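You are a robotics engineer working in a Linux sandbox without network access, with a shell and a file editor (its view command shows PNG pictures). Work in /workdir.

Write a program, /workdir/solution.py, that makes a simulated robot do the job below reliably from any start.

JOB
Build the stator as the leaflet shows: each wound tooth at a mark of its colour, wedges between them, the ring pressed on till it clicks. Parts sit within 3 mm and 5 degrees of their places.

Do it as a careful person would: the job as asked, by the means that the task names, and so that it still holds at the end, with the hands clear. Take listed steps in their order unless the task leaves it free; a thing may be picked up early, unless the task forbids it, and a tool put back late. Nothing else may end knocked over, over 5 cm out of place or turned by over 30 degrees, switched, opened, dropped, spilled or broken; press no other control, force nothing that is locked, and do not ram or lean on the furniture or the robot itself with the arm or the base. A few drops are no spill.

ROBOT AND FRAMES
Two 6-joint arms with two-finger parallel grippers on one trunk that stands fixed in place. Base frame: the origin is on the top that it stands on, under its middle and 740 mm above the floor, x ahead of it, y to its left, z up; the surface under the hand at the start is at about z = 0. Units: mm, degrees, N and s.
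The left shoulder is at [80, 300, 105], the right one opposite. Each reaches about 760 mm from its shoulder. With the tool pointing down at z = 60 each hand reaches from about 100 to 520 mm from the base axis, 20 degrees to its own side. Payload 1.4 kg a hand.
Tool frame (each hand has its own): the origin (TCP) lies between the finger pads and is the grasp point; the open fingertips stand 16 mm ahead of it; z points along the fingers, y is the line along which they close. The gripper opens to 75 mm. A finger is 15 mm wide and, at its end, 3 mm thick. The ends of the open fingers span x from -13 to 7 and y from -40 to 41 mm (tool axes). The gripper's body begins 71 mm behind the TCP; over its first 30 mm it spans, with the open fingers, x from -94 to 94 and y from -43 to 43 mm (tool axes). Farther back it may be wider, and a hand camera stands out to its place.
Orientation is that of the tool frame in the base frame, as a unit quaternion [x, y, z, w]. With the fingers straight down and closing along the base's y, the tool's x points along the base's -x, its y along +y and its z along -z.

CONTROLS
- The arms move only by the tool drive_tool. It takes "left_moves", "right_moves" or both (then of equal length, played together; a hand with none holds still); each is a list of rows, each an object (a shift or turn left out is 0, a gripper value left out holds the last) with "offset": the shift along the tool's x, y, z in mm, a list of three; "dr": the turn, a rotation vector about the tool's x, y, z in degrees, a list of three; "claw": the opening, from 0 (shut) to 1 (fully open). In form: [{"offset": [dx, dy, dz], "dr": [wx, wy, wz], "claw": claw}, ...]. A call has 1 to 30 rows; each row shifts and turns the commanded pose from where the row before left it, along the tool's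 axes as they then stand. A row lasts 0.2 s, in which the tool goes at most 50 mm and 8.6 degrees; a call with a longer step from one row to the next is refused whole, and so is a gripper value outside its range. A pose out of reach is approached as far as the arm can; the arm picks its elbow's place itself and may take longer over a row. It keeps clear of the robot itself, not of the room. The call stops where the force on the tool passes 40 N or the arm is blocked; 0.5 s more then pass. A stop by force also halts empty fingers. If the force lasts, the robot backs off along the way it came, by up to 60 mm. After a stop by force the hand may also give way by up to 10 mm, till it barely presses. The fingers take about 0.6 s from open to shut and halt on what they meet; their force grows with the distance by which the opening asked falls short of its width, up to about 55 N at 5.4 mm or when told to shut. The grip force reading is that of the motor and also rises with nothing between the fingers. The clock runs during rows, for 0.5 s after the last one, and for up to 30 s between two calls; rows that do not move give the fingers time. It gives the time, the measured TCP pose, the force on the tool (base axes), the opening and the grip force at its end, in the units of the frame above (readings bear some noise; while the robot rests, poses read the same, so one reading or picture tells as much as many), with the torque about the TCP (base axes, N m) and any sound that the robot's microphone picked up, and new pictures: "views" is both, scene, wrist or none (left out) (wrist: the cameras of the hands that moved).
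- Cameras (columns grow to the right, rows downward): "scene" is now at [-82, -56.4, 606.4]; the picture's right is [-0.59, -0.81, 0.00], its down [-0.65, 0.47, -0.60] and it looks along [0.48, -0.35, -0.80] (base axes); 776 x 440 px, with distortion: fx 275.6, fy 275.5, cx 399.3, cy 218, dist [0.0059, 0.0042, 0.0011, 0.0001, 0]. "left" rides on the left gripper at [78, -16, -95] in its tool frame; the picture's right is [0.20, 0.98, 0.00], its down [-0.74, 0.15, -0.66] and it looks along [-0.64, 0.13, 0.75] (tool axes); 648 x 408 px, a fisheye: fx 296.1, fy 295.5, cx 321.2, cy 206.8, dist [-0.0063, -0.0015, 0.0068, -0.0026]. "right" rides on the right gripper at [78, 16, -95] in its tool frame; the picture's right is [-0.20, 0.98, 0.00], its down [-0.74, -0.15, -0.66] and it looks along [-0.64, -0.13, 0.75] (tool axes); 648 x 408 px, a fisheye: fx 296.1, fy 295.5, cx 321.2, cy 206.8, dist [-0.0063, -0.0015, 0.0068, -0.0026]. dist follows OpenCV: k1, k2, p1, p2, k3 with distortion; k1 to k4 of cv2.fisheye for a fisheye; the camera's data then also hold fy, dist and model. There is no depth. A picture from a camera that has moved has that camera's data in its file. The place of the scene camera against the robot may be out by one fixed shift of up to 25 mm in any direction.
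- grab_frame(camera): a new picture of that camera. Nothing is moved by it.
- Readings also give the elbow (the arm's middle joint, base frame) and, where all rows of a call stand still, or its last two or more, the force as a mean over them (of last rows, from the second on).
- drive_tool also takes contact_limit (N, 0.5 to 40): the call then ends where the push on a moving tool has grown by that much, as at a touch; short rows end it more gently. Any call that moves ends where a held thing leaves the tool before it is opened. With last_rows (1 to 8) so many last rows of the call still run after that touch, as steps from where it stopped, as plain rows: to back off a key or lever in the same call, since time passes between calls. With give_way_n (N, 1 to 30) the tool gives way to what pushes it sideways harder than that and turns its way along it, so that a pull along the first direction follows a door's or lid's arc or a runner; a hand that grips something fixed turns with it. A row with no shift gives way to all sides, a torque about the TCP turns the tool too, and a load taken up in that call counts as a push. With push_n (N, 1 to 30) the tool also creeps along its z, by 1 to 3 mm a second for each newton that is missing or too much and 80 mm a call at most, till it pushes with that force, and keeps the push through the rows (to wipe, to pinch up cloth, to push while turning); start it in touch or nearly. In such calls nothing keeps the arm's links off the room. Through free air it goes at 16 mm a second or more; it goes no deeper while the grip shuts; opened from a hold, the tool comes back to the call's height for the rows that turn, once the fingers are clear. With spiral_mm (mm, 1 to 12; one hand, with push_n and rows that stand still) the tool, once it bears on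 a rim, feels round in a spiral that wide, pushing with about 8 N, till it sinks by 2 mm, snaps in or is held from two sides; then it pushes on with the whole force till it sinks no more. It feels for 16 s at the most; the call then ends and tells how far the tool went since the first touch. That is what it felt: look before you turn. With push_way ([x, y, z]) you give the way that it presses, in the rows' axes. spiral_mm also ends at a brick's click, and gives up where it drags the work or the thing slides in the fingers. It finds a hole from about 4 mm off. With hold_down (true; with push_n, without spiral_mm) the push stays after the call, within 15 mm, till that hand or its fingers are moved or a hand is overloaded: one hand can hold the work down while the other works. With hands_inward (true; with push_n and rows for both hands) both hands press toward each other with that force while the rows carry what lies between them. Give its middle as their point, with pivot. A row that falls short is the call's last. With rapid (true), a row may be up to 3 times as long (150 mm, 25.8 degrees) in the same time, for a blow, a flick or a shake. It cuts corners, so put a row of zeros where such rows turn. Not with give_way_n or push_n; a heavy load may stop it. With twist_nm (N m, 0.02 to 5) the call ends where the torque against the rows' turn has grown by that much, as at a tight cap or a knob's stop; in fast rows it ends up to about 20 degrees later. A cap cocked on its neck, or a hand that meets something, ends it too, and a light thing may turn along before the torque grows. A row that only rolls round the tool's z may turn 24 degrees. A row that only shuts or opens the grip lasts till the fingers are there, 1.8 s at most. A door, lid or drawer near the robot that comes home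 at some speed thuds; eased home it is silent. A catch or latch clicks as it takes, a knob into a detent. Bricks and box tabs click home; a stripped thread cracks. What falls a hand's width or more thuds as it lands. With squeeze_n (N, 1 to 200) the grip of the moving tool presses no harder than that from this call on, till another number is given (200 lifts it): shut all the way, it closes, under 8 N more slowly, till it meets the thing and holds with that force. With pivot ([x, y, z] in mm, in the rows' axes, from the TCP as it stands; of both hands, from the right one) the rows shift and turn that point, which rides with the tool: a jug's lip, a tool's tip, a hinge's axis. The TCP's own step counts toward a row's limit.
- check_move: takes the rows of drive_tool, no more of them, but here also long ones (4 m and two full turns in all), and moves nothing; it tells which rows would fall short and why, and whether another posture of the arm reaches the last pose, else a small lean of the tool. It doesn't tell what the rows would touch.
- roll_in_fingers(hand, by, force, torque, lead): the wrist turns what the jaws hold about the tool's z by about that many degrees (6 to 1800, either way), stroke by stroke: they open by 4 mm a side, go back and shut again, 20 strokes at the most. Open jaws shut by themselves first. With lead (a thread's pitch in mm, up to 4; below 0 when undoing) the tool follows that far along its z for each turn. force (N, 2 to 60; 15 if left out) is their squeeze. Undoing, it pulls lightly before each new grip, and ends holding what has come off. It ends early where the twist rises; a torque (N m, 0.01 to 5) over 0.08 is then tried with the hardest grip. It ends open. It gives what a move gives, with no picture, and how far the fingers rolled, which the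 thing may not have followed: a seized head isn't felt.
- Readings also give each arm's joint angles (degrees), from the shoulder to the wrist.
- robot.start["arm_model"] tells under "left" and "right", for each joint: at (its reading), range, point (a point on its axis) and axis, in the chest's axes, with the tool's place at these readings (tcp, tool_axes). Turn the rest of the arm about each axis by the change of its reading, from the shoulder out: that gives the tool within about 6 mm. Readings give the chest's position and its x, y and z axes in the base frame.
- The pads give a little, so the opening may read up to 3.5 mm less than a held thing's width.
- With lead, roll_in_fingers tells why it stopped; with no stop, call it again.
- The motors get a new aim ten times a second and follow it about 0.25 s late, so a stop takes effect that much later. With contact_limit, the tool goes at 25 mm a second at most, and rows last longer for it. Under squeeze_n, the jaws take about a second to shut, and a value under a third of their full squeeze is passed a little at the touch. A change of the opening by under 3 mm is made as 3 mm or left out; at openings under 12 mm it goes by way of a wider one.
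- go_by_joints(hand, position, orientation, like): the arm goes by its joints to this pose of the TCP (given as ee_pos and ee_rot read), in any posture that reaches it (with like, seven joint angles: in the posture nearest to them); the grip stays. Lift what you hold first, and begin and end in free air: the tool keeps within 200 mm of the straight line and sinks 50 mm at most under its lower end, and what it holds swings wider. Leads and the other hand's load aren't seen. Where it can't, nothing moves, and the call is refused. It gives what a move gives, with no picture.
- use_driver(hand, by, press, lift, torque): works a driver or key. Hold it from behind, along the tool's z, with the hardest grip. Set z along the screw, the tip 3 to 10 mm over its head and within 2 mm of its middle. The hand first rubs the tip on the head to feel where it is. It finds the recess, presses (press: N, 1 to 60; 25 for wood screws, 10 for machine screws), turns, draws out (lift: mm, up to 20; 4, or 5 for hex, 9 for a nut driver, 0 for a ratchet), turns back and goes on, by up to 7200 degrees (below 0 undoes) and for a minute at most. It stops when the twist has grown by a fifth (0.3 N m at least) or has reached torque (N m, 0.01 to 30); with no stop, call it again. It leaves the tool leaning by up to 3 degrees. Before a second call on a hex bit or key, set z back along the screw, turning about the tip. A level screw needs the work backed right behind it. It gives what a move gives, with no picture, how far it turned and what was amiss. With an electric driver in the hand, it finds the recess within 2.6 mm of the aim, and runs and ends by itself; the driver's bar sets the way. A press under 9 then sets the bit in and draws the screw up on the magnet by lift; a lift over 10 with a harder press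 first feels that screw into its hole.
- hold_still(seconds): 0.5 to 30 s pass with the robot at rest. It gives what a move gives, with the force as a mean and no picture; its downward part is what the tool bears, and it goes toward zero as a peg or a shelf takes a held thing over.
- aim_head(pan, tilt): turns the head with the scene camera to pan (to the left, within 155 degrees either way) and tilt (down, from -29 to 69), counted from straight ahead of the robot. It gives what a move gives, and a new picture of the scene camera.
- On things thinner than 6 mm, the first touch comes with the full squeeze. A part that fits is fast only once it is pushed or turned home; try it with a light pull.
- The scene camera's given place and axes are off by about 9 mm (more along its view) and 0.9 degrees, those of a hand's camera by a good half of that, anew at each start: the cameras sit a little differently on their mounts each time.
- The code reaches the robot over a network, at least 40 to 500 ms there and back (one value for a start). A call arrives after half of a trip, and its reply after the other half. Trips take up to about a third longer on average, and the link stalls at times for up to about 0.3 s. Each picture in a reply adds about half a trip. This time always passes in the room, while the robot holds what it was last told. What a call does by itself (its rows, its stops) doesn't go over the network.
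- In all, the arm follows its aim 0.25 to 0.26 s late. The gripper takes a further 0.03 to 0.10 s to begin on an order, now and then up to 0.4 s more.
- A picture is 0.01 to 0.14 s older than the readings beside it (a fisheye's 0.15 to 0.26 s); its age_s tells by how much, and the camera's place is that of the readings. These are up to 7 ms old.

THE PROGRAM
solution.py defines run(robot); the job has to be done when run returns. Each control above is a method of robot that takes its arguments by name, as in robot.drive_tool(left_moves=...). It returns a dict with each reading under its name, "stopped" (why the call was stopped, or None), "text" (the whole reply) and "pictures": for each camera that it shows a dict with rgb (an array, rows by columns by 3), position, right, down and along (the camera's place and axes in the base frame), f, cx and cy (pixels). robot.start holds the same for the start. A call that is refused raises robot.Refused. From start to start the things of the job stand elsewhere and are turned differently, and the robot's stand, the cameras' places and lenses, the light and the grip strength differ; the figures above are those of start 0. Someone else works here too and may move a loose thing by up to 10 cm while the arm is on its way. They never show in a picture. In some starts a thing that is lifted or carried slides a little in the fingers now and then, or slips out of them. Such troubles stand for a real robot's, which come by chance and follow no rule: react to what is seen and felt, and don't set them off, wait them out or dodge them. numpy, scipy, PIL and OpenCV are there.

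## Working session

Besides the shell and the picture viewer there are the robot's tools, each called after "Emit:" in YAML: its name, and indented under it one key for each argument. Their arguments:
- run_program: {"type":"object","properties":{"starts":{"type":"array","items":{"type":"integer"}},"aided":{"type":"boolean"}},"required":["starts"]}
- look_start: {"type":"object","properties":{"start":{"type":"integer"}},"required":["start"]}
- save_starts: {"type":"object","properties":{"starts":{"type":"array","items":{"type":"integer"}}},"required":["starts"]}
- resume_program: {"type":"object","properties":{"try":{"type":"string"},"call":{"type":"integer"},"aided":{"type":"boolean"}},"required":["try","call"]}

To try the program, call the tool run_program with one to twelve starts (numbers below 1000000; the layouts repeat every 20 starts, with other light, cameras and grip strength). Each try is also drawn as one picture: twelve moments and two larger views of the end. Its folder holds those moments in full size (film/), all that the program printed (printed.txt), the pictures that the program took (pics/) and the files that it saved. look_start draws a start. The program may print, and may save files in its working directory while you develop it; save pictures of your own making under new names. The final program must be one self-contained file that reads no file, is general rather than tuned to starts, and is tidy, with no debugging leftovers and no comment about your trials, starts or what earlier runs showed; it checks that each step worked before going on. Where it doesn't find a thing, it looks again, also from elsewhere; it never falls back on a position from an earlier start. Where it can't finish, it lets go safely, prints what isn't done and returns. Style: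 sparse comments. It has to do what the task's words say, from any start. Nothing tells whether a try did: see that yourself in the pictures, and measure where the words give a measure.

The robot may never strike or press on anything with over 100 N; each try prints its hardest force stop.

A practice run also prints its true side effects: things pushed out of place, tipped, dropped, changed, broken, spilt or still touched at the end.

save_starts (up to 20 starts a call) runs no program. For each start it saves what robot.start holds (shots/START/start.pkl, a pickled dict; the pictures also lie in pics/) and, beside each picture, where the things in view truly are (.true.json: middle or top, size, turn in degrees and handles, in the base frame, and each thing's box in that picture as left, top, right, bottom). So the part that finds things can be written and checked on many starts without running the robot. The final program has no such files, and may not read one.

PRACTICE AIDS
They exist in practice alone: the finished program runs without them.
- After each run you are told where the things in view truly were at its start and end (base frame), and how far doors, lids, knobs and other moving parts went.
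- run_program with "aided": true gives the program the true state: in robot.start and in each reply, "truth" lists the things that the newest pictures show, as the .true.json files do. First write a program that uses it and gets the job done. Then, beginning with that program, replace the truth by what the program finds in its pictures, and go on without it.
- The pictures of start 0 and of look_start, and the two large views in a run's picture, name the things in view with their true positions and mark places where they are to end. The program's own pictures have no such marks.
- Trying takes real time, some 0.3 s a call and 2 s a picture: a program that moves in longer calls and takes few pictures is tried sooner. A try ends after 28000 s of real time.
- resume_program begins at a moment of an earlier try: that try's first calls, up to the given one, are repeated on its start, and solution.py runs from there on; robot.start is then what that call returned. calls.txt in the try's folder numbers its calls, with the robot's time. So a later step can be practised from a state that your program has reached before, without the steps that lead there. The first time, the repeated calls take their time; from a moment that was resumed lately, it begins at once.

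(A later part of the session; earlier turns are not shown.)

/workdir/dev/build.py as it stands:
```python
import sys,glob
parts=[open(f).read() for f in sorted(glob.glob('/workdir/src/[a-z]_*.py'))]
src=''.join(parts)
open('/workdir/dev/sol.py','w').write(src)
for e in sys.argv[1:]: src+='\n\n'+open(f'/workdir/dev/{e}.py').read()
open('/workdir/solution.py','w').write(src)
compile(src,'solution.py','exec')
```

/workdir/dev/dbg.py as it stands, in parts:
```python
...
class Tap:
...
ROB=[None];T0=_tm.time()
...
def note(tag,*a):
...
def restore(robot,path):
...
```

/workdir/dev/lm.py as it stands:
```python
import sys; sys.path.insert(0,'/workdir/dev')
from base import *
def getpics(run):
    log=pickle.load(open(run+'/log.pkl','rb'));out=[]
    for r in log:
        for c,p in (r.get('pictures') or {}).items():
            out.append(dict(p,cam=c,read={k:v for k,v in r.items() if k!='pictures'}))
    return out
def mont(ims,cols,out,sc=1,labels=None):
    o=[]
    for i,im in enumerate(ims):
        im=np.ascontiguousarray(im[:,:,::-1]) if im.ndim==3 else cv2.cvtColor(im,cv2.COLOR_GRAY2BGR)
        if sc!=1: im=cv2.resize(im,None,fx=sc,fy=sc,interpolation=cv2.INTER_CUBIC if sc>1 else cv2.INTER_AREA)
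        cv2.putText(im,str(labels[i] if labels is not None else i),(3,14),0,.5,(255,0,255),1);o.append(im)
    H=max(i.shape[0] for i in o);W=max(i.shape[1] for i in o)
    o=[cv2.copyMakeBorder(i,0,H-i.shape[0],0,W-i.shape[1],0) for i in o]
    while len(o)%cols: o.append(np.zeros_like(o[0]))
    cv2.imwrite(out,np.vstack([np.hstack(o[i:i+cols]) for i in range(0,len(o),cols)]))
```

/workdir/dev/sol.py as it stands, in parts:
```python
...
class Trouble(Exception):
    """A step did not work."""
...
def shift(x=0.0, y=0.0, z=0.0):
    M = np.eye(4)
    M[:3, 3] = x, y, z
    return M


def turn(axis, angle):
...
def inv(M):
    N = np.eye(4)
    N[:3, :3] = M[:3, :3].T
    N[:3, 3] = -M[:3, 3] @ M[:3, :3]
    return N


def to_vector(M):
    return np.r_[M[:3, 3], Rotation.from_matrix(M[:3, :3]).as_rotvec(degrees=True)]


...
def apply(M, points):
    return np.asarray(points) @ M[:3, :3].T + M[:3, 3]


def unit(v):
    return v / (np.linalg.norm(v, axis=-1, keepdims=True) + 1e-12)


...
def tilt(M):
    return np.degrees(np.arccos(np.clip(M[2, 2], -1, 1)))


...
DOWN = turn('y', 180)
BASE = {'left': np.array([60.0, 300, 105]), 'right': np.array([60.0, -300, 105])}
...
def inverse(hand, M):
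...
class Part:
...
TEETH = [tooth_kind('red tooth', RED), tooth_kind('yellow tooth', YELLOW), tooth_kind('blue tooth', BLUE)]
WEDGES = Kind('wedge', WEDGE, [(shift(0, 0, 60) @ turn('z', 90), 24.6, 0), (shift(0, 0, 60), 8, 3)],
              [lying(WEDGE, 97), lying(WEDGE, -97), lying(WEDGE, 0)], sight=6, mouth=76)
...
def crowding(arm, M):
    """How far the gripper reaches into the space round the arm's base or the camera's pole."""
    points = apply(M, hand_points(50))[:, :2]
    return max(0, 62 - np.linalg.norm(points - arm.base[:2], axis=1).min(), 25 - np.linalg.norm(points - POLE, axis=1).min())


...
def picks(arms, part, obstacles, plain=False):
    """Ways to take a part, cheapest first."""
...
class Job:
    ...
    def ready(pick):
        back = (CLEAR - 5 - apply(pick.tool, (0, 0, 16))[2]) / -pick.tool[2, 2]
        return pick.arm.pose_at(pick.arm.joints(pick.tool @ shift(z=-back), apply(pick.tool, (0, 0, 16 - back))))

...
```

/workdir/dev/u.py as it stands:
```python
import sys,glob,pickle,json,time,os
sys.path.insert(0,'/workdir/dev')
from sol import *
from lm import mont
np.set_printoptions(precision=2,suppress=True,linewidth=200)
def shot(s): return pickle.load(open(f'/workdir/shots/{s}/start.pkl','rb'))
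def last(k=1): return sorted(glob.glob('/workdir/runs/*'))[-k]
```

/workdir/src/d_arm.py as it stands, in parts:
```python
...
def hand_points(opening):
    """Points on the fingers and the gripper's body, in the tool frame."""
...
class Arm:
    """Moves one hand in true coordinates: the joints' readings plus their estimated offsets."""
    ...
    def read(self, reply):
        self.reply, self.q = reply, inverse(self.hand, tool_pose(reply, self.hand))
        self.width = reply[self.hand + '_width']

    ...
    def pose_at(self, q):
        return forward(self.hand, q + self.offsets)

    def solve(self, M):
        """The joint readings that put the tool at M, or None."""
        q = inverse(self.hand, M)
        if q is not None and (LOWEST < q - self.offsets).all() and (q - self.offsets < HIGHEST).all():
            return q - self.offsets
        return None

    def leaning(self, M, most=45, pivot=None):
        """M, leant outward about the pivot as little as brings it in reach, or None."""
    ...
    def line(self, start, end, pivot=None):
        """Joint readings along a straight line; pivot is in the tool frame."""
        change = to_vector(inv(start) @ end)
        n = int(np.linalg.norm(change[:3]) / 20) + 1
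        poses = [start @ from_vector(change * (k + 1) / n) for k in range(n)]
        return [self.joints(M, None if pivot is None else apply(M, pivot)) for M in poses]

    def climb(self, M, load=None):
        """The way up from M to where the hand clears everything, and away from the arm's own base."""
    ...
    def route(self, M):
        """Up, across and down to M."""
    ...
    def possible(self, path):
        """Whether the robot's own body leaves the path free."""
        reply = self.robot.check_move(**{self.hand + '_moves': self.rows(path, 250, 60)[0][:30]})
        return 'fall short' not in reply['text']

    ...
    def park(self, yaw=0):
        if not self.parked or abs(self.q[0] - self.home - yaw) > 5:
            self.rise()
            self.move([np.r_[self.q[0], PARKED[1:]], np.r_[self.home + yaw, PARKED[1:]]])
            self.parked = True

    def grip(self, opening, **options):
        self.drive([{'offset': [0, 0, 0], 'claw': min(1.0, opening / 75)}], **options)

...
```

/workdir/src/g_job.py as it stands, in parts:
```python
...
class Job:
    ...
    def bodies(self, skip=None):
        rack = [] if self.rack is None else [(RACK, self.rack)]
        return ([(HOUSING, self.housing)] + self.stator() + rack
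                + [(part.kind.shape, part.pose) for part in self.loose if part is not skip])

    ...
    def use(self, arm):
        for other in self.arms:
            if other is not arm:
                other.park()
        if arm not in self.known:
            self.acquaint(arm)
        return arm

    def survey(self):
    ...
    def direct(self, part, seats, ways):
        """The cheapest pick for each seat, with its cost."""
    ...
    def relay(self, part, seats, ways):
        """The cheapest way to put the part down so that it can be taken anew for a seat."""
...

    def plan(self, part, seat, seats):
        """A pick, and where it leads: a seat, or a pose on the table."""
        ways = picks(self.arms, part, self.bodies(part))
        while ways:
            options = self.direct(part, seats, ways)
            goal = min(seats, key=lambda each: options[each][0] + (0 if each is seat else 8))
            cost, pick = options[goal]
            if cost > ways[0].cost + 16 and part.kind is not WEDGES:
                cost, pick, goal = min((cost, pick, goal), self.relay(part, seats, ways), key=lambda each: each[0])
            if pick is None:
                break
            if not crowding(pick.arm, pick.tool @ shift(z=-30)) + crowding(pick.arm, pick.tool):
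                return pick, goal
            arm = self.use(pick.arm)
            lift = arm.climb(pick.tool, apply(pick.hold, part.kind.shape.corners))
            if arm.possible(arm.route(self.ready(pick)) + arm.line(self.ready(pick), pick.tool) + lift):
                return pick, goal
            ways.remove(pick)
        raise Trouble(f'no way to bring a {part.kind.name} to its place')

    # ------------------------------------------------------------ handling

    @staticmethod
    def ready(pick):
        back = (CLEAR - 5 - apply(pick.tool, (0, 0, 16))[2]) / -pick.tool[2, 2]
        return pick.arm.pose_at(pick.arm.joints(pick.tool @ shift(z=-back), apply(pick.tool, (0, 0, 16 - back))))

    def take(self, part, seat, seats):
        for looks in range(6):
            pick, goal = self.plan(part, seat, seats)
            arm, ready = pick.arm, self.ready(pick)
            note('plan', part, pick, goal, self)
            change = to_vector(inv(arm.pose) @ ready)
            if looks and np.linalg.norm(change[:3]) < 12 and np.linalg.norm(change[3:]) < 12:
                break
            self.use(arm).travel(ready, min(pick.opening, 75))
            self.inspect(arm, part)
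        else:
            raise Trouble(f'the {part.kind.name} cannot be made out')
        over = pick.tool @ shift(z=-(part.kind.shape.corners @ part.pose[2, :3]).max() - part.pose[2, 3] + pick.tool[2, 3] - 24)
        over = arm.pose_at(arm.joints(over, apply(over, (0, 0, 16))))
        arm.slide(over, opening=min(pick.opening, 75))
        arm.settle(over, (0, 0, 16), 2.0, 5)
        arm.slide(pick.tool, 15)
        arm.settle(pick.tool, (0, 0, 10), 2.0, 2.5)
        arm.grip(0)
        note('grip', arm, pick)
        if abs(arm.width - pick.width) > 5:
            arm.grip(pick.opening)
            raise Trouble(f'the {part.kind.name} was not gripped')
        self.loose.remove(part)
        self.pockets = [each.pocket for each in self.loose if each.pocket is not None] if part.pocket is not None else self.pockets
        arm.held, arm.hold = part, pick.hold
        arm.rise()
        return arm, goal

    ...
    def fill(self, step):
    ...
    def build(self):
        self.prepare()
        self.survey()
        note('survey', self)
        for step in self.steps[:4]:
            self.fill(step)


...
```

Emit:
run_program:
  starts: [16]
  aided: true

```text
start 16: the program ran to its end; ended at 955 s after 390 calls; force stops 0; side effects: none; picture: runs/013_start16/film.png
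truly, at the start (base frame, mm): red wound tooth middle [284.0, 59.0, 34.0], turned 25.0 degrees; yellow wound tooth middle [160.0, 271.0, 34.0], turned -31.0 degrees; blue wound tooth middle [494.0, 158.0, 34.0], turned 5.0 degrees; red wound tooth middle [155.0, 114.0, 34.0], turned 37.0 degrees; yellow wound tooth middle [294.0, 274.0, 34.0], turned -7.0 degrees; blue wound tooth middle [476.0, 298.0, 34.0], turned -14.0 degrees; red wound tooth middle [265.0, 177.0, 34.0], turned -175.0 degrees; yellow wound tooth middle [462.0, 225.0, 34.0], turned -15.0 degrees; blue wound tooth middle [385.0, 138.0, 34.0], turned 12.0 degrees; cream spacer wedge middle [160.0, -189.0, 45.0], turned -61.0 degrees; cream spacer wedge middle [186.0, -234.0, 45.0], turned -61.0 degrees; cream spacer wedge middle [211.0, -280.0, 45.0], turned -61.0 degrees; cream spacer wedge middle [195.0, -169.0, 45.0], turned -61.0 degrees; cream spacer wedge middle [221.0, -215.0, 45.0], turned -61.0 degrees; cream spacer wedge middle [246.0, -260.0, 45.0], turned -61.0 degrees; cream spacer wedge middle [230.0, -150.0, 45.0], turned -61.0 degrees
truly, at the end (base frame, mm): red wound tooth middle [384.0, -110.0, 42.0], turned -61.0 degrees; yellow wound tooth middle [160.0, 271.0, 34.0], turned -31.0 degrees; blue wound tooth middle [494.0, 158.0, 34.0], turned 5.0 degrees; red wound tooth middle [384.0, -9.0, 42.0], turned 58.0 degrees; yellow wound tooth middle [346.0, -2.0, 42.0], turned 102.0 degrees; blue wound tooth middle [476.0, 298.0, 34.0], turned -14.0 degrees; red wound tooth middle [296.0, -59.0, 42.0], turned -177.0 degrees; yellow wound tooth middle [410.0, -79.0, 42.0], turned -23.0 degrees; blue wound tooth middle [385.0, 138.0, 34.0], turned 12.0 degrees; cream spacer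 wedge middle [160.0, -189.0, 45.0], turned -61.0 degrees; cream spacer wedge middle [186.0, -234.0, 45.0], turned -61.0 degrees; cream spacer wedge middle [211.0, -280.0, 45.0], turned -61.0 degrees; cream spacer wedge middle [195.0, -169.0, 45.0], turned -61.0 degrees; cream spacer wedge middle [221.0, -215.0, 45.0], turned -61.0 degrees; cream spacer wedge middle [246.0, -260.0, 45.0], turned -61.0 degrees; cream spacer wedge middle [230.0, -150.0, 45.0], turned -61.0 degrees
1 -> seat 160
#337 s81 543s inspect 0.60 [165.1 280.4 4.8] yaw -29 tilt 0 moved 9
#337 s81 543s plan yellow tooth [165.8 279.9] left w38 cost 4.7 roll 70 tilt 11 -> seat 160
#340 s82 549s inspect 0.58 [156.0 279.7 -2.3] yaw -29 tilt 1 moved 9
#340 s82 549s plan yellow tooth [156.9 278.7] right w38 cost 6.0 roll -21 tilt 31 -> seat 160
#344 s83 556s inspect 0.59 [165.1 280.7 5.4] yaw -29 tilt 1 moved 9
the yellow tooth cannot be made out
#346 s83 564s plan yellow tooth [175.2 282.6] left w38 cost 2.0 roll 63 tilt 10 -> seat 160
#348 s84 569s inspect 0.61 [155.5 278.8 -3.1] yaw -29 tilt 1 moved 20
#348 s84 569s plan yellow tooth [156.5 278.1] right w38 cost 6.0 roll -21 tilt 30 -> seat 160
#352 s85 576s inspect 0.60 [165.0 280.0 4.1] yaw -29 tilt 0 moved 10
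#352 s85 576s plan yellow tooth [165.6 279.6] left w38 cost 4.7 roll 70 tilt 11 -> seat 160
#355 s86 582s inspect 0.58 [155.8 280.0 -2.5] yaw -29 tilt 1 moved 9
#355 s86 582s plan yellow tooth [156.7 278.9] right w38 cost 6.0 roll -21 tilt 31 -> seat 160
#359 s87 589s inspect 0.60 [165.3 280.2 4.7] yaw -30 tilt 0 moved 9
#359 s87 589s plan yellow tooth [166.0 279.9] left w38 cost 4.7 roll 69 tilt 11 -> seat 160
#362 s88 595s inspect 0.58 [155.8 280.2 -2.8] yaw -29 tilt 1 moved 9
#362 s88 595s plan yellow tooth [156.7 279.1] right w38 cost 6.0 roll -21 tilt 31 -> seat 160
#366 s89 602s inspect 0.59 [165.2 280.2 4.7] yaw -29 tilt 0 moved 9
the yellow tooth cannot be made out
#368 s89 610s plan yellow tooth [175.3 282.6] left w38 cost 2.0 roll 63 tilt 10 -> seat 160
#370 s90 615s inspect 0.62 [154.9 279.6 -3.1] yaw -29 tilt 1 moved 20
#370 s90 615s plan yellow tooth [155.9 278.7] right w38 cost 6.0 roll -21 tilt 31 -> seat 160
#374 s91 621s inspect 0.60 [165.0 279.9 4.7] yaw -29 tilt 0 moved 10
#374 s91 621s plan yellow tooth [165.8 279.5] left w38 cost 4.7 roll 70 tilt 11 -> seat 160
#377 s92 627s inspect 0.57 [155.6 280.2 -2.5] yaw -29 tilt 1 moved 9
#377 s92 627s plan yellow tooth [156.6 279.2] right w38 cost 6.0 roll -21 tilt 31 -> seat 160
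#381 s93 633s inspect 0.59 [165.0 280.0 5.2] yaw -30 tilt 0 moved 9
#381 s93 633s plan yellow tooth [165.8 279.8] left w38 cost 4.7 roll 69 tilt 11 -> seat 160
#384 s94 640s inspect 0.59 [155.8 279.8 -2.5] yaw -29 tilt 1 moved 9
#384 s94 640s plan yellow tooth [156.7 278.7] right w38 cost 6.0 roll -21 tilt 31 -> seat 160
#388 s95 646s inspect 0.60 [165.0 280.6 4.8] yaw -29 tilt 0 moved 9
the yellow tooth cannot be made out
Not done: not every yellow tooth is in place
```

```bash
cd /workdir; export OMP_NUM_THREADS=1; python - <<'E'
p='src/g_job.py';s=open(p).read()
s=s.replace('''    def plan(self, part, seat, seats):
        """A pick, and where it leads: a seat, or a pose on the table."""
        ways = picks(self.arms, part, self.bodies(part))
''','''    def plan(self, part, seat, seats, arm=None):
        """A pick, by that arm if it can, and where it leads: a seat, or a pose on the table."""
        ways = picks([arm], part, self.bodies(part)) if arm else []
        if not ways or ways[0].cost > 25:
            ways = picks(self.arms, part, self.bodies(part))
''')
s=s.replace('''        for looks in range(6):
            pick, goal = self.plan(part, seat, seats)
''','''        arm = None
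        for looks in range(6):
            pick, goal = self.plan(part, seat, seats, arm)
''')
open(p,'w').write(s)
E
ls runs/013_start16/state*; grep -n "confirm\|down\|spiral" runs/013_start16/printed.txt | cut -c1-200
cat > dev/res.py <<'E'
def run(robot):
    ROB[0]=Tap(robot);job=restore(ROB[0],open('/workdir/dev/RES').read().strip())
    try:
        job.survey();note('survey',job)
        for step in job.steps[:4]: job.fill(step)
    except Trouble as t: print('Not done',t)
E
```

```text
runs/013_start16/state_107.pkl
runs/013_start16/state_124.pkl
runs/013_start16/state_146.pkl
runs/013_start16/state_61.pkl
runs/013_start16/state_80.pkl
10:#42 s4 51s down depth 1.7 of 15.0 nose [0.8 -2.4] rot [-0.4 -1.2 -0.2] F [2.0 2.5 3.6]
12:#43 s4 65s spiral depth 2.6 of 15.0 nose [1.7 -2.9] rot [-1.4 -2.7 -0.1] F [-0.9 1.8 7.5]
14:#56 s5 76s down depth 3.4 of 15.0 nose [0.4 -1.6] rot [-0.7 -1.1 -0.1] F [0.0 0.3 1.9]
16:#57 s5 79s spiral depth 18.1 of 15.0 nose [-0.5 -0.2] rot [-0.7 -1.7 -0.1] F [0.7 0.6 0.4]
17:#61 s7 82s confirm 0.80 0.52 0.53 0.37 0.27 at [-0.6 0.8 -0.9 0.1 0.7 -1.6] TRUE z 42.0 dyaw -1 tilt 0
24:#77 s10 97s down depth 18.3 of 19.0 nose [-1.0 1.3] rot [0.3 -0.0 0.1] F [0.0 -0.4 -1.7]
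25:#80 s12 99s confirm 0.91 0.63 0.64 0.58 0.38 at [-0.5 0.5 -0.3 0.2 0.2 -1.0] TRUE z 42.0 dyaw -1 tilt 0
32:#104 s15 124s down depth 12.4 of 16.8 nose [0.7 1.5] rot [0.5 0.2 -0.4] F [-1.5 3.5 -4.4]
33:#107 s17 126s confirm 0.88 0.75 0.76 0.52 0.41 at [-0.2 -0.2 -0.5 0.3 -0.2 2.8] TRUE z 42.0 dyaw 2 tilt 0
42:#121 s21 141s down depth 14.9 of 15.1 nose [0.5 -0.3] rot [0.0 -0.3 -0.2] F [0.1 -0.1 -1.0]
43:#124 s23 143s confirm 0.80 0.73 0.73 0.61 0.41 at [0.1 -0.5 0.0 0.3 0.0 2.0] TRUE z 42.0 dyaw 1 tilt 0
52:#143 s27 165s down depth 15.7 of 16.8 nose [-0.1 -0.5] rot [0.1 -0.1 0.2] F [2.7 -0.4 -0.4]
53:#146 s29 167s confirm 0.88 0.70 0.70 0.71 0.41 at [-0.4 0.3 -0.3 -0.6 0.2 -2.6] TRUE z 42.0 dyaw -5 tilt 0
```

```bash
cd /workdir; echo /workdir/runs/013_start16/state_146.pkl > dev/RES; python dev/build.py dbg res; sed -n 144,147p runs/013_start16/calls.txt
```

```text
144 200.9 s drive_tool
145 201.9 s drive_tool
146 202.1 s grab_frame
147 207.7 s drive_tool
```

Emit:
resume_program:
  try: "013_start16"
  call: 146
  aided: true

```text
start 16: the program ran to its end; ended at 399 s after 121 calls; force stops 0; side effects: none; picture: runs/014_start16/film.png
truly, at the start (base frame, mm): red wound tooth middle [284.0, 59.0, 34.0], turned 25.0 degrees; yellow wound tooth middle [160.0, 271.0, 34.0], turned -31.0 degrees; blue wound tooth middle [494.0, 158.0, 34.0], turned 5.0 degrees; red wound tooth middle [155.0, 114.0, 34.0], turned 37.0 degrees; yellow wound tooth middle [294.0, 274.0, 34.0], turned -7.0 degrees; blue wound tooth middle [476.0, 298.0, 34.0], turned -14.0 degrees; red wound tooth middle [265.0, 177.0, 34.0], turned -175.0 degrees; yellow wound tooth middle [462.0, 225.0, 34.0], turned -15.0 degrees; blue wound tooth middle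 [385.0, 138.0, 34.0], turned 12.0 degrees; cream spacer wedge middle [160.0, -189.0, 45.0], turned -61.0 degrees; cream spacer wedge middle [186.0, -234.0, 45.0], turned -61.0 degrees; cream spacer wedge middle [211.0, -280.0, 45.0], turned -61.0 degrees; cream spacer wedge middle [195.0, -169.0, 45.0], turned -61.0 degrees; cream spacer wedge middle [221.0, -215.0, 45.0], turned -61.0 degrees; cream spacer wedge middle [246.0, -260.0, 45.0], turned -61.0 degrees; cream spacer wedge middle [230.0, -150.0, 45.0], turned -61.0 degrees
truly, at the end (base frame, mm): red wound tooth middle [384.0, -110.0, 42.0], turned -61.0 degrees; yellow wound tooth middle [160.0, 271.0, 34.0], turned -31.0 degrees; blue wound tooth middle [494.0, 158.0, 34.0], turned 5.0 degrees; red wound tooth middle [384.0, -9.0, 42.0], turned 58.0 degrees; yellow wound tooth middle [346.0, -2.0, 42.0], turned 102.0 degrees; blue wound tooth middle [476.0, 298.0, 34.0], turned -14.0 degrees; red wound tooth middle [296.0, -59.0, 42.0], turned -177.0 degrees; yellow wound tooth middle [410.0, -79.0, 42.0], turned -23.0 degrees; blue wound tooth middle [385.0, 138.0, 34.0], turned 12.0 degrees; cream spacer wedge middle [160.0, -189.0, 45.0], turned -61.0 degrees; cream spacer wedge middle [186.0, -234.0, 45.0], turned -61.0 degrees; cream spacer wedge middle [211.0, -280.0, 45.0], turned -61.0 degrees; cream spacer wedge middle [195.0, -169.0, 45.0], turned -61.0 degrees; cream spacer wedge middle [221.0, -215.0, 45.0], turned -61.0 degrees; cream spacer wedge middle [246.0, -260.0, 45.0], turned -61.0 degrees; cream spacer wedge middle [230.0, -150.0, 45.0], turned -61.0 degrees
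ack [229.4 -206.2] state [1.2 0.0 0.7 0.3 1.0 0.3 0.6 -0.3 0.1 -2.9 2.0 2.0 363.4 -52.2 61.5]
#4 s0 148s plan yellow tooth [176.2 281.4] left w38 cost 2.0 roll 63 tilt 10 -> seat 160
#6 s1 152s inspect 0.61 [156.2 278.9 -1.2] yaw -29 tilt 1 moved 20
a pose is out of reach
#13 s1 160s plan yellow tooth [176.0 281.4] left w38 cost 2.0 roll 63 tilt 10 -> seat 160
#15 s2 165s inspect 0.61 [156.8 279.0 -1.2] yaw -29 tilt 1 moved 19
a pose is out of reach
#22 s2 173s plan yellow tooth [176.1 281.6] left w38 cost 2.0 roll 63 tilt 10 -> seat 160
#24 s3 178s inspect 0.60 [156.0 278.8 -1.1] yaw -30 tilt 1 moved 20
a pose is out of reach
#31 s3 187s plan yellow tooth [175.9 281.5] left w38 cost 2.0 roll 63 tilt 10 -> seat 160
#33 s4 192s inspect 0.61 [156.8 279.2 -0.9] yaw -29 tilt 1 moved 19
a pose is out of reach
#40 s4 200s plan yellow tooth [175.9 281.6] left w38 cost 2.0 roll 63 tilt 10 -> seat 160
#42 s5 205s inspect 0.60 [156.7 278.9 -1.1] yaw -29 tilt 1 moved 19
a pose is out of reach
#49 s5 214s plan yellow tooth [175.9 281.4] left w38 cost 2.0 roll 64 tilt 10 -> seat 160
#51 s6 218s inspect 0.59 [157.0 278.7 -1.1] yaw -30 tilt 1 moved 19
a pose is out of reach
#58 s6 226s plan yellow tooth [176.1 281.5] left w38 cost 2.0 roll 63 tilt 10 -> seat 160
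#60 s7 231s inspect 0.63 [156.8 278.8 -0.9] yaw -29 tilt 1 moved 19
a pose is out of reach
#67 s7 239s plan yellow tooth [176.1 281.6] left w38 cost 2.0 roll 63 tilt 10 -> seat 160
#69 s8 243s inspect 0.62 [156.5 279.3 -1.1] yaw -29 tilt 1 moved 19
a pose is out of reach
#76 s8 251s plan yellow tooth [176.0 281.4] left w38 cost 2.0 roll 63 tilt 10 -> seat 160
#78 s9 256s inspect 0.62 [156.7 279.0 -1.0] yaw -29 tilt 1 moved 19
a pose is out of reach
#85 s9 264s plan yellow tooth [176.0 281.5] left w38 cost 2.0 roll 63 tilt 10 -> seat 160
#87 s10 269s inspect 0.62 [156.4 279.1 -1.0] yaw -29 tilt 1 moved 19
a pose is out of reach
#94 s10 277s plan yellow tooth [176.0 281.5] left w38 cost 2.0 roll 63 tilt 10 -> seat 160
#96 s11 281s inspect 0.61 [156.7 278.9 -1.0] yaw -29 tilt 1 moved 19
a pose is out of reach
#103 s11 290s plan yellow tooth [176.1 281.4] left w38 cost 2.0 roll 64 tilt 10 -> seat 160
#105 s12 294s inspect 0.61 [156.6 279.3 -1.4] yaw -29 tilt 1 moved 19
a pose is out of reach
#112 s12 302s plan yellow tooth [176.2 281.4] left w38 cost 2.0 roll 63 tilt 10 -> seat 160
#114 s13 306s inspect 0.60 [156.4 279.0 -1.3] yaw -29 tilt 1 moved 19
a pose is out of reach
Not done not every yellow tooth is in place
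```

```bash
cd /workdir; export OMP_NUM_THREADS=1; cat > dev/t.py <<'E'
from u import *
import traceback
class R: start=shot(16)
arm=Arm(R,'left');arm.offsets=np.array([1.2,0.0,0.7,0.3,1.0,0.3])
part=Part(TEETH[1],shift(156.7,279,-1)@turn('z',-29))
W=picks([arm],part,[])
for p in W[:14]:
    print(round(p.cost,1),p.width,arm.solve(p.tool),round(tilt(p.tool@DOWN)),round(crowding(arm,p.tool),1),p.tool[:3,2])
    try:
        r=Job.ready(p);print(' ready',arm.solve(r));arm.climb(r);print(' c');arm.climb(p.tool,apply(p.hold,part.kind.shape.corners));print(' ok')
    except Trouble: print('  FAIL')
E
python dev/t.py
```

```text
6.7 38 [  1.94 -29.87 143.79  69.32   1.66  57.66] 5 4.1 [-0.08  0.04 -1.  ]
 ready [  0.74 -29.76 129.82  83.24   1.57  58.86]
 c
 ok
7.0 38 [ 11.73 -22.   142.16  69.26  -5.04  46.97] 11 2.3 [-0.16 -0.11 -0.98]
 ready [ 13.28 -21.87 128.12  83.27  -4.76  45.44]
 c
 ok
7.3 38 [ -1.29 -24.49 141.66  70.6    3.82  61.16] 10 0 [-0.15  0.08 -0.98]
 ready [ -3.23 -23.99 127.41  84.52   3.52  63.08]
 c
 ok
9.1 38 [ 18.75 -12.56 140.1   70.01 -10.09  38.38] 21 2.4 [-0.24 -0.26 -0.94]
 ready [ 21.81 -12.05 125.53  84.51  -9.11  35.45]
 c
 ok
10.4 38 [-35.88 -28.82 143.96  73.81  -1.99 -84.7 ] 10 3.1 [-0.15  0.08 -0.98]
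 ready [-35.44 -27.72 129.39  86.79  -1.91 -85.14]
 c
 ok
11.0 38 [ 23.71  -2.36 137.7   71.41 -13.89  31.26] 30 2.3 [-0.32 -0.39 -0.86]
 ready [ 27.67  -1.23 121.98  86.74 -12.02  27.68]
 c
 ok
11.4 38 [-13.08 -28.78 142.76  71.81  11.39  74.2 ] 14 2.0 [-0.07  0.23 -0.97]
 ready [-18.66 -27.52 128.17  86.32  10.67  79.85]
 c
 ok
11.9 38 [-48.66 -25.36 144.66  72.42   5.15 -70.27] 14 2.6 [-0.07  0.23 -0.97]
 ready [-51.27 -24.33 130.18  86.12   4.57 -67.72]
 c
 ok
12.2 38 [-11.05 -34.96 144.92  70.54  10.07  71.14] 11 7.5 [ 0.01  0.19 -0.98]
 ready [-16.83 -34.05 130.58  85.08   9.86  77.02]
 c
 ok
12.3 38 [ -21.96  -28.34  142.77   76.02   -9.3  -100.25] 14 3.0 [-0.23 -0.07 -0.97]
 ready [ -18.22  -27.68  127.9    86.73   -8.54 -103.94]
 c
 ok
14.4 38 [-59.07 -18.63 144.8   71.61  11.19 -57.64] 22 3.0 [ 0.01  0.38 -0.93]
 ready [-63.8  -17.46 130.    86.15   9.63 -53.09]
 c
 ok
14.4 38 [-26.7  -29.35 143.36  74.36  19.29  89.65] 22 3.1 [ 0.01  0.38 -0.93]
 ready [-36.3  -28.21 128.16  86.75  17.45  99.64]
 c
 ok
16.3 38 [-66.89  -9.6  144.35  71.19  15.93 -46.85] 31 3.0 [ 0.09  0.51 -0.85]
 ready [-73.    -8.39 128.6   86.73  13.08 -41.23]
 c
 ok
17.4 38 [-40.44 -25.7  143.5   78.05  25.98 106.69] 31 2.8 [ 0.09  0.51 -0.85]
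  FAIL
```

```bash
cd /workdir; cat > dev/x_self.py <<'E'
def run(robot):
    import re
    rng=np.random.default_rng(1);arms=[Arm(robot,'left'),Arm(robot,'right')];out=[]
    for a in arms: a.grip(53)
    for mode,N in (('base',500),('pole',300),('other',150)):
        k=0
        while k<N:
            arm=arms[0] if mode=='base' else arms[k%2]
            oth=arms[1] if arm is arms[0] else arms[0]
            if k==0 or mode!='base':
                if not oth.parked and (mode=='base' or k<2): pass
            c={'base':arm.base,'pole':np.array([0,0,0.]),'other':oth.base}[mode]
            b=rng.uniform(-70,70);z=rng.choice([48,66,rng.uniform(20,150)])
            R=turn('z',rng.uniform(0,360));R=R@turn('y',rng.uniform(0,40))@inv(R)@turn('z',rng.uniform(0,360))@DOWN
            P=[shift(c[0],c[1],z)@turn('z',b)@shift(r)@turn('z',-b)@R for r in np.arange(220,40,-6.5)]
            n=0
            while n<len(P) and arm.solve(P[n]) is not None: n+=1
            if n<14: continue
            P=P[:n];k+=1
            if mode!='base' and not all(a.parked for a in arms):
                for a in arms: a.park()
            Q=[arm.pose]+([arm.pose_at(np.r_[arm.solve(P[0])[0],0,100,70,0,0])] if 1 else [])+P
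            rows=[]
            for A,B in zip(Q,Q[1:]):
                v=to_vector(inv(A)@B);rows.append(dict(offset=v[:3].tolist(),dr=v[3:].tolist()))
            t=robot.check_move(**{arm.hand+'_moves':rows})['text']
            out.append((mode,arm.hand,P,t,oth.q.copy()))
            if k<3: print(t[:600])
    _pk.dump(out,open('self.pkl','wb'))
E
python dev/build.py dbg x_self
```

```text
(no output)
```

Emit:
run_program:
  starts: [16]
  aided: true

```text
start 16: the program ran to its end; ended at 136 s after 954 calls; force stops 0; side effects: none; picture: runs/015_start16/film.png
truly, at the start (base frame, mm): red wound tooth middle [284.0, 59.0, 34.0], turned 25.0 degrees; yellow wound tooth middle [160.0, 271.0, 34.0], turned -31.0 degrees; blue wound tooth middle [494.0, 158.0, 34.0], turned 5.0 degrees; red wound tooth middle [155.0, 114.0, 34.0], turned 37.0 degrees; yellow wound tooth middle [294.0, 274.0, 34.0], turned -7.0 degrees; blue wound tooth middle [476.0, 298.0, 34.0], turned -14.0 degrees; red wound tooth middle [265.0, 177.0, 34.0], turned -175.0 degrees; yellow wound tooth middle [462.0, 225.0, 34.0], turned -15.0 degrees; blue wound tooth middle [385.0, 138.0, 34.0], turned 12.0 degrees; cream spacer wedge middle [160.0, -189.0, 45.0], turned -61.0 degrees; cream spacer wedge middle [186.0, -234.0, 45.0], turned -61.0 degrees; cream spacer wedge middle [211.0, -280.0, 45.0], turned -61.0 degrees; cream spacer wedge middle [195.0, -169.0, 45.0], turned -61.0 degrees; cream spacer wedge middle [221.0, -215.0, 45.0], turned -61.0 degrees; cream spacer wedge middle [246.0, -260.0, 45.0], turned -61.0 degrees; cream spacer wedge middle [230.0, -150.0, 45.0], turned -61.0 degrees
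truly, at the end (base frame, mm): red wound tooth middle [284.0, 59.0, 34.0], turned 25.0 degrees; yellow wound tooth middle [160.0, 271.0, 34.0], turned -31.0 degrees; blue wound tooth middle [494.0, 158.0, 34.0], turned 5.0 degrees; red wound tooth middle [155.0, 114.0, 34.0], turned 37.0 degrees; yellow wound tooth middle [294.0, 274.0, 34.0], turned -7.0 degrees; blue wound tooth middle [476.0, 298.0, 34.0], turned -14.0 degrees; red wound tooth middle [265.0, 177.0, 34.0], turned -175.0 degrees; yellow wound tooth middle [462.0, 225.0, 34.0], turned -15.0 degrees; blue wound tooth middle [385.0, 138.0, 34.0], turned 12.0 degrees; cream spacer wedge middle [160.0, -189.0, 45.0], turned -61.0 degrees; cream spacer wedge middle [186.0, -234.0, 45.0], turned -61.0 degrees; cream spacer wedge middle [211.0, -280.0, 45.0], turned -61.0 degrees; cream spacer wedge middle [195.0, -169.0, 45.0], turned -61.0 degrees; cream spacer wedge middle [221.0, -215.0, 45.0], turned -61.0 degrees; cream spacer wedge middle [246.0, -260.0, 45.0], turned -61.0 degrees; cream spacer wedge middle [230.0, -150.0, 45.0], turned -61.0 degrees
left hand would fall short: row 22, 23, 24, 25, 26, 27, 28, 29 (row 22: the arm would meet the robot's body; short by 6.0 mm and 0.0 degrees; no clear posture reaches the last pose from here)
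left hand would fall short: row 17, 18, 19, 20, 21, 22, 23, 24, 25, 26, 27, 28, 29 (row 17: the arm would meet the robot's body; short by 3.0 mm and 0.0 degrees; no clear posture reaches the last pose from here)
left hand would fall short: row 29 (row 29: the arm would meet the robot's body; short by 5.0 mm and 0.0 degrees; no clear posture reaches the last pose from here; it does with the tool turned by [-14.0, 3.0, 2.0] degrees about the base axes)
right hand would fall short: row 2, 3, 4, 5, 6, 7, 8, 9, 10, 11, 12, 13, 14, 15, 16, 17, 18, 19, 20, 21, 22, 23, 24, 25, 26, 27, 28, 29 (row 2: the arm would meet the robot's body; short by 24.0 mm and 3.0 degrees; no clear posture reaches the last pose from here)
left hand would fall short: row 17, 18, 19, 20, 21, 22, 23, 24 (row 17: the arm would meet the robot's body; short by 3.0 mm and 0.0 degrees; no clear posture reaches the last pose from here)
right hand would fall short: row 21 (row 21: the arm would meet the other arm; short by 6.0 mm and 0.0 degrees; no clear posture reaches the last pose from here; it does with the tool turned by [7.0, 13.0, 4.0] degrees about the base axes)
```

```bash
cd /workdir; export OMP_NUM_THREADS=1; cat > dev/t_self.py <<'E'
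from u import *
import re
from scipy.optimize import least_squares
D=pickle.load(open('/workdir/runs/015_start16/self.pkl','rb'))
hit={'base':[],'pole':[],'other':[]};free={'base':[],'pole':[],'other':[]}
for mode,hand,P,t,oq in D:
    m=re.search(r'\(row (\d+): ([^;]*); short by ([\d.]+) mm and ([\d.]+)',t)
    if not m: free[mode].append((hand,P[-1]));continue
    k=int(m[1])-2
    if k<1 or float(m[4])>0.5 or float(m[3])>7.5: continue
    d=unit(P[k-1][:3,3]-P[k][:3,3]);hit[mode].append((hand,shift(*d*float(m[3]))@P[k],m[2]))
pickle.dump((hit,free),open('/workdir/dev/self.pkl','wb'))
for m in hit: print(m,len(hit[m]),len(free[m]),set(h[2] for h in hit[m]))
def seg(p,a,b):
    t=np.clip(((p-a)@(b-a))/((b-a)@(b-a)),0,1);return np.linalg.norm(p-a-t[:,None]*(b-a),axis=1)
HP=hand_points(53)
for mode in('base','pole','other'):
  rows=[]
  for hand,M,_ in hit[mode]:
    p=apply(M,HP);q=inverse(hand,M)
    c={'base':BASE[hand],'pole':np.zeros(3),'other':BASE['left' if hand=='right' else 'right']}[mode]
    d=np.linalg.norm(p[:,:2]-c[:2],axis=1);i=d.argmin()
    rows.append([d[i],*HP[i],p[i,2],np.linalg.norm(M[:2,3]-c[:2]),q[5],q[1]])
  rows=np.array(rows);print(mode,np.percentile(rows[:,0],[0,5,25,50,75,95,100]))
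  print(rows[np.argsort(rows[:,0])][::len(rows)//22].round())
E
python dev/t_self.py
```

```text
base 331 28 {"the arm would meet the robot's body"}
pole 119 20 {"the arm would meet the robot's body"}
other 46 12 {"the arm would meet the robot's body", 'the arm would meet the other arm'}
base [  1.27  12.42  37.62  58.39  68.65  82.36 110.77]
[[   1.   75.   43.  -71.  130.   90.   19.  -37.]
 [  12.   56.   43. -101.  193.   80.   20.  -41.]
 [  19.   75.   43.  -71.  102.  107.   47.  -32.]
 [  29.   56.   43. -101.  149.  107.   41.  -42.]
 [  33.   94.  -43.  -71.  148.  102.  -29.   -7.]
 [  36.   75.  -43.  -71.  141.   88.  -35.  -13.]
 [  40.   56.   43. -101.  105.  136.   41.  -56.]
 [  44.   94.   43.  -71.  118.  123.   34.  -25.]
 [  48.   75.  -43.  -71.  165.   89.  -35.   -9.]
 [  51.   56.  -43.  -71.  144.   93.  -54.  -20.]
 [  55.  -13.   30.   11.   53.   89.   69.    2.]
 [  58.  -16.   49.  -58.  141.  113.   70.  -40.]
 [  61.    4.   29.   16.   62.   94.   53.   -8.]
 [  63.  -55.  -45.  -36.  124.  103. -102.  -14.]
 [  65.    4.   49.  -58.  129.  123.   56.  -34.]
 [  67.   38.   43.  -71.  120.  116.   51.  -28.]
 [  68.  -16.   49.  -58.  126.  116.   77.  -35.]
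 [  69.  -63.  -48.  -45.  118.  122.  -94.  -27.]
 [  71.    4.   48.  -45.  101.  110.   69.  -23.]
 [  73.    4.  -49.  -58.  123.  122.  -59.  -30.]
 [  76.  -75.  -49.  -58.  118.  164.  -94.  -19.]
 [  86.   -8.  -29.   16.   49.  120.  -92.   -4.]
 [ 111.  -94.  -43. -101.   77.  220. -104.  -32.]]
pole [  0.64   2.96   9.71  19.78  32.93  57.39 135.98]
[[   1.   56.  -43.  -71.  127.   62.   48.    3.]
 [   3.  -94.   43.  -71.  192.  100.   37.  -15.]
 [   5.   38.   43.  -71.  149.   68.  -25.   26.]
 [   6.   94.  -43.  -71.  119.  101.   55.   29.]
 [   7.   94.    0. -101.  163.   82.  112.  -15.]
 [   8.   75.   22. -101.  149.   74.   92.    7.]
 [  10.   56.   43.  -71.  120.   80.  -32.   20.]
 [  12.   75.  -43.  -71.  145.   58.  107.  -30.]
 [  13.  -94.   22. -101.  175.  100.  -88.   -7.]
 [  16.  -94.   22.  -71.  171.   73.   55.   -2.]
 [  17.  -94.   43.  -71.  160.   70.  -68.  -16.]
 [  19.   56.  -43. -101.  167.   86.   46.   22.]
 [  21.  -94.  -43. -101.  158.  129.   84.   -7.]
 [  24.  -63.   48.  -45.  111.   96.   16.    8.]
 [  26.  -94.  -43.  -71.  154.   93.  -35.  -14.]
 [  28.    0.   43. -101.  141.  106.  -41.   17.]
 [  29.  -30.  -48.  -45.  116.   76.   24.    1.]
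 [  31.   94.  -43.  -71.  160.   83.   68.   10.]
 [  33.  -94.    0. -101.  134.  129.  -53.   -1.]
 [  36.  -56.  -43. -101.  155.   97.  -33.    1.]
 [  38.   38.   43.  -71.  149.   70.  -57.   -6.]
 [  40.   94.  -22. -101.  100.  175.   77.  -10.]
 [  56.    4.  -48.  -45.  104.   89.    8.   18.]
 [  60.   -8.   29.   16.   33.   94.   22.   20.]]
other [19.54 22.59 38.53 54.94 69.02 82.61 96.08]
[[  20.   94.  -43.  -71.  136.   95.  111.   33.]
 [  22.   94.  -43.  -71.  144.  102.   97.   50.]
 [  26.   94.  -43.  -71.  211.   84.  114.   38.]
 [  29.   94.   43.  -71.  173.   84.  -87.   50.]
 [  32.   94.   43.  -71.  165.  108. -113.   38.]
 [  33.   75.   43.  -71.  127.  102.  -71.   51.]
 [  39.   94.  -22.  -71.  162.  108.  114.   51.]
 [  42.   94.  -43. -101.  138.  119.   96.   57.]
 [  42.   56.  -43.  -71.  226.   74.   73.   47.]
 [  49.   94.  -43.  -71.  160.   93.   92.   37.]
 [  52.  -94.   22.  -71.  157.  120.   43.   43.]
 [  55.    4.  -29.   16.  144.   84.   61.   43.]
 [  57.  -94.  -43.  -71.  169.  128.   63.   41.]
 [  60.    4.  -29.   16.   67.   93.   29.   45.]
 [  61.   38.  -43.  -71.  120.  100.   70.   47.]
 [  62.   75.  -43.  -71.  178.   97.   93.   36.]
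 [  65.    4.  -48.  -45.  102.  102.   52.   44.]
 [  70.  -94.  -22.  -71.  161.  110.   59.   44.]
 [  70.  -94.  -43.  -71.  163.  116.   55.   36.]
 [  74.   75.  -43.  -71.  149.  120.   82.   44.]
 [  76.  -63.  -48.  -45.  124.  125.   12.   47.]
 [  82.  -63.  -48.  -45.  147.  123.    4.   40.]
 [  93.   56.   43.  -71.  130.  133.  -64.   59.]]
```

```bash
cd /workdir; export OMP_NUM_THREADS=1; cat > dev/t_self2.py <<'E'
from u import *
from scipy.optimize import least_squares
hit,free=pickle.load(open('/workdir/dev/self.pkl','rb'))
def prep(L):
    M=np.array([h[1] for h in L]);sg=np.array([1 if h[0]=='left' else -1 for h in L])
    sh=[];el=[];ba=[]
    for h in L:
        q=inverse(h[0],h[1]);A=shift(*BASE[h[0]])@turn('z',q[0])@shift(20)@turn('y',q[1])
        sh.append(A[:3,3]);el.append(apply(A,(0,0,264)));ba.append(BASE[h[0]])
    return M,sg,np.array(sh),np.array(el),np.array(ba)
def seg(p,a,b):
    d=b-a;t=np.clip(((p-a[:,None])*d[:,None]).sum(2)/(d*d).sum(1)[:,None],0,1);return np.linalg.norm(p-a[:,None]-t[...,None]*d[:,None],axis=2)
S0=np.array([[-2,27,12,3],[-2,-27,12,3],[-30,38,-45,14],[-30,-38,-45,14],[-5,38,-45,12],[-5,-38,-45,12],[-60,0,-90,40],[80,-16,-100,25],[-44,0,-160,45],[0,0,-90,40]],float)
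def clear(x,d):
    M,sg,sh,el,ba=d;S=x[6:].reshape(-1,4);rb,hb,ru,px,rp,rf=x[:6]
    c=S[None,:,:3]*np.c_[np.ones(len(M)),sg,np.ones(len(M))][:,None]
    p=np.einsum('nij,nkj->nki',M[:,:3,:3],c)+M[:,None,:3,3]
    o=np.array([1,1,0.])
    a=seg(p,ba*o,ba*o+[0,0,hb])-rb;b=seg(p,sh,el)-ru;c=np.hypot(p[...,0]-px,p[...,1])-rp
    e=np.hypot(np.maximum(np.hypot(p[...,0]-px,p[...,1])-rf,0),np.maximum(p[...,2]-25,0))
    return (np.minimum(np.minimum(a,b),np.minimum(c,e))-S[:,3]).min(1)
H=prep(hit['base']+hit['pole']);F=prep(free['base']+free['pole'])
x0=np.r_[55,110,45,-10,25,55,S0.ravel()]
def res(x): return np.r_[clear(x,H),np.minimum(clear(x,F),0),(x-x0)*0.03]
r=least_squares(res,x0,loss='soft_l1',f_scale=2,max_nfev=150)
x=r.x;print(x[:6]);print(x[6:].reshape(-1,4).round());c=clear(x,H);nb=len(hit['base'])
print(np.percentile(c[:nb],[0,2,10,50,90,98,100]),np.percentile(c[nb:],[0,2,10,50,90,98,100]),clear(x,F).min())
E
python dev/t_self2.py
```

```text
[ 26.29 109.53  42.3  -14.43  13.1   66.97]
[[  -9.   26.   14.   25.]
 [ -13.  -43.   25.   16.]
 [ -67.   38.  -63.   25.]
 [ -66.  -26.  -63.   37.]
 [  -1.   43.  -56.   19.]
 [  -3.  -34.  -56.   27.]
 [ -80.  -17.  -99.   41.]
 [  83.  -20. -120.   21.]
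 [ -26.   -8. -143.   46.]
 [ -17.   29.  -72.   31.]]
[-15.04  -7.95  -4.32  -0.19   8.    27.44  41.13] [-19.46 -15.47 -10.8    0.05   9.87  21.78  31.25] -11.640120229887795
```

```bash
cd /workdir; export OMP_NUM_THREADS=1
python - <<'E'
p='src/g_job.py';s=open(p).read()
a=s.index("        while ways:\n");b=s.index("    # ------------------------------------------------------------ handling")
s=s[:a]+'''        while ways:
            options = self.direct(part, seats, ways)
            goal = min(seats, key=lambda each: options[each][0] + (0 if each is seat else 8))
            cost, pick = options[goal]
            if cost > ways[0].cost + 16 and part.kind is not WEDGES:
                cost, pick, goal = min((cost, pick, goal), self.relay(part, seats, ways), key=lambda each: each[0])
            if pick is None:
                break
            if self.feasible(part, pick):
                return pick, goal
            ways.remove(pick)
        raise Trouble(f'no way to bring a {part.kind.name} to its place')

    def feasible(self, part, pick):
        arm = pick.arm
        try:
            ready = self.ready(pick)
            down, up = arm.line(ready, pick.tool), arm.climb(pick.tool, apply(pick.hold, part.kind.shape.corners))
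            path = arm.route(ready) + down + up
        except Trouble:
            return False
        if not any(crowding(arm, arm.pose_at(q)) for q in down + up):
            return True
        ok = self.use(arm).possible(arm.route(ready) + down + up)
        note('check', ok, pick.cost, arm.solve(pick.tool), len(path) - len(up), arm.text[:150])
        return ok

'''+s[b:]
open(p,'w').write(s)
p='src/d_arm.py';s=open(p).read()
s=s.replace("        return 'fall short' not in reply['text']","        self.text = reply['text']\n        return 'fall short' not in reply['text']")
open(p,'w').write(s)
E
python dev/build.py dbg res
```

```text
(no output)
```

Emit:
resume_program:
  try: "013_start16"
  call: 146
  aided: true

```text
start 16: the program crashed; ended at 302 s after 70 calls; force stops 0; side effects: tooth9 is still touched; picture: runs/016_start16/film.png
truly, at the start (base frame, mm): red wound tooth middle [284.0, 59.0, 34.0], turned 25.0 degrees; yellow wound tooth middle [160.0, 271.0, 34.0], turned -31.0 degrees; blue wound tooth middle [494.0, 158.0, 34.0], turned 5.0 degrees; red wound tooth middle [155.0, 114.0, 34.0], turned 37.0 degrees; yellow wound tooth middle [294.0, 274.0, 34.0], turned -7.0 degrees; blue wound tooth middle [476.0, 298.0, 34.0], turned -14.0 degrees; red wound tooth middle [265.0, 177.0, 34.0], turned -175.0 degrees; yellow wound tooth middle [462.0, 225.0, 34.0], turned -15.0 degrees; blue wound tooth middle [385.0, 138.0, 34.0], turned 12.0 degrees; cream spacer wedge middle [160.0, -189.0, 45.0], turned -61.0 degrees; cream spacer wedge middle [186.0, -234.0, 45.0], turned -61.0 degrees; cream spacer wedge middle [211.0, -280.0, 45.0], turned -61.0 degrees; cream spacer wedge middle [195.0, -169.0, 45.0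], turned -61.0 degrees; cream spacer wedge middle [221.0, -215.0, 45.0], turned -61.0 degrees; cream spacer wedge middle [246.0, -260.0, 45.0], turned -61.0 degrees; cream spacer wedge middle [230.0, -150.0, 45.0], turned -61.0 degrees
truly, at the end (base frame, mm): red wound tooth middle [384.0, -110.0, 42.0], turned -61.0 degrees; yellow wound tooth middle [311.0, -98.0, 42.0], turned -142.0 degrees; blue wound tooth middle [494.0, 158.0, 34.0], turned 5.0 degrees; red wound tooth middle [384.0, -9.0, 42.0], turned 58.0 degrees; yellow wound tooth middle [346.0, -2.0, 42.0], turned 102.0 degrees; blue wound tooth middle [310.0, -22.0, 42.0], turned 139.0 degrees; red wound tooth middle [296.0, -59.0, 42.0], turned -177.0 degrees; yellow wound tooth middle [410.0, -79.0, 42.0], turned -23.0 degrees; blue wound tooth middle [407.0, -38.0, 127.0], turned 20.0 degrees; cream spacer wedge middle [160.0, -189.0, 45.0], turned -61.0 degrees; cream spacer wedge middle [186.0, -234.0, 45.0], turned -61.0 degrees; cream spacer wedge middle [211.0, -280.0, 45.0], turned -61.0 degrees; cream spacer wedge middle [195.0, -169.0, 45.0], turned -61.0 degrees; cream spacer wedge middle [221.0, -215.0, 45.0], turned -61.0 degrees; cream spacer wedge middle [246.0, -260.0, 45.0], turned -61.0 degrees; cream spacer wedge middle [230.0, -150.0, 45.0], turned -61.0 degrees
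as far as the arm can: row 1 (row 1: the arm would meet the robot's body; short by 19.0 mm and 1.0 degrees)
#32 s2 34s grip w 38.1 off [-2.2 -3.6 -17.4]
#35 s3 40s sight 0.60 0.93 dhold [2.3 1.5 -0.8 -0.6 -2.9 0.1] dH [-4.1 -0.5 1.7]
#40 s4 45s sight 0.63 0.95 dhold [0.2 -0.5 -2.6 -1.3 -0.5 0.4] dH [-3.1 -0.7 2.8]
#42 s4 47s down depth 16.3 of 17.4 nose [0.1 0.8] rot [0.4 -0.1 -0.1] F [2.5 -4.9 -1.3]
#45 s6 49s confirm 0.94 0.94 0.93 0.55 0.38 at [-0.3 0.6 -0.2 -0.3 -0.1 -2.4] TRUE z 42.0 dyaw -4 tilt 0
#45 s6 49s plan blue tooth [488.4 301.7] left w38 cost 0.0 roll 69 tilt 0 -> seat 80
#47 s7 52s inspect 0.45 [470.6 314.2 -5.5] yaw -12 tilt 1 moved 21
#47 s7 52s plan blue tooth [471.8 313.8] left w38 cost 0.0 roll 70 tilt 1 -> seat 80
#49 s8 53s inspect 0.49 [471.0 316.0 -3.9] yaw -13 tilt 1 moved 2
#49 s8 53s plan blue tooth [471.9 315.3] left w38 cost 0.0 roll 70 tilt 1 -> seat 80
#52 s8 55s grip w 38.1 off [0.0 -0.1 0.2]
#55 s9 63s sight 0.74 0.86 dhold [-0.0 -1.1 -1.3 -0.2 0.2 0.5] dH [-2.1 1.7 0.7]
#58 s10 66s sight 0.69 0.83 dhold [-0.2 0.2 -0.2 0.0 0.1 0.2] dH [-0.7 1.4 -0.5]
#60 s10 68s down depth 18.4 of 18.0 nose [-0.8 1.2] rot [0.2 0.4 0.2] F [3.1 -3.0 -2.0]
#63 s12 70s confirm 0.85 0.72 0.71 0.34 0.26 at [-0.5 0.3 -0.7 -0.4 0.2 -0.6] TRUE z 42.0 dyaw -2 tilt 0
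#63 s12 70s plan blue tooth [396.6 144.7] left w38 cost 2.0 roll -53 tilt 10 -> seat -40
#65 s13 72s inspect 0.52 [386.8 145.6 -3.2] yaw 14 tilt 0 moved 9
#65 s13 72s plan blue tooth [387.6 145.8] left w38 cost 2.0 roll -50 tilt 10 -> seat -40
#68 s13 74s grip w 38.1 off [-0.9 -1.3 0.7]
Traceback (most recent call last):
  File "solution.py", line 1339, in run
    for step in job.steps[:4]: job.fill(step)
                               ~~~~~~~~^^^^^^
  File "solution.py", line 1223, in fill
    self.insert(arm, goal)
    ~~~~~~~~~~~^^^^^^^^^^^
  File "solution.py", line 1161, in insert
    arm.travel(aim(self.housing, top))
    ~~~~~~~~~~^^^^^^^^^^^^^^^^^^^^^^^^
  File "solution.py", line 584, in travel
    if self.move(self.route(M), opening):
       ~~~~~~~~~^^^^^^^^^^^^^^^^^^^^^^^^
  File "solution.py", line 578, in move
    followed = way * (self.q - before) > 0.05
                      ~~~~~~~^~~~~~~~
TypeError: unsupported operand type(s) for -: 'NoneType' and 'float'
```

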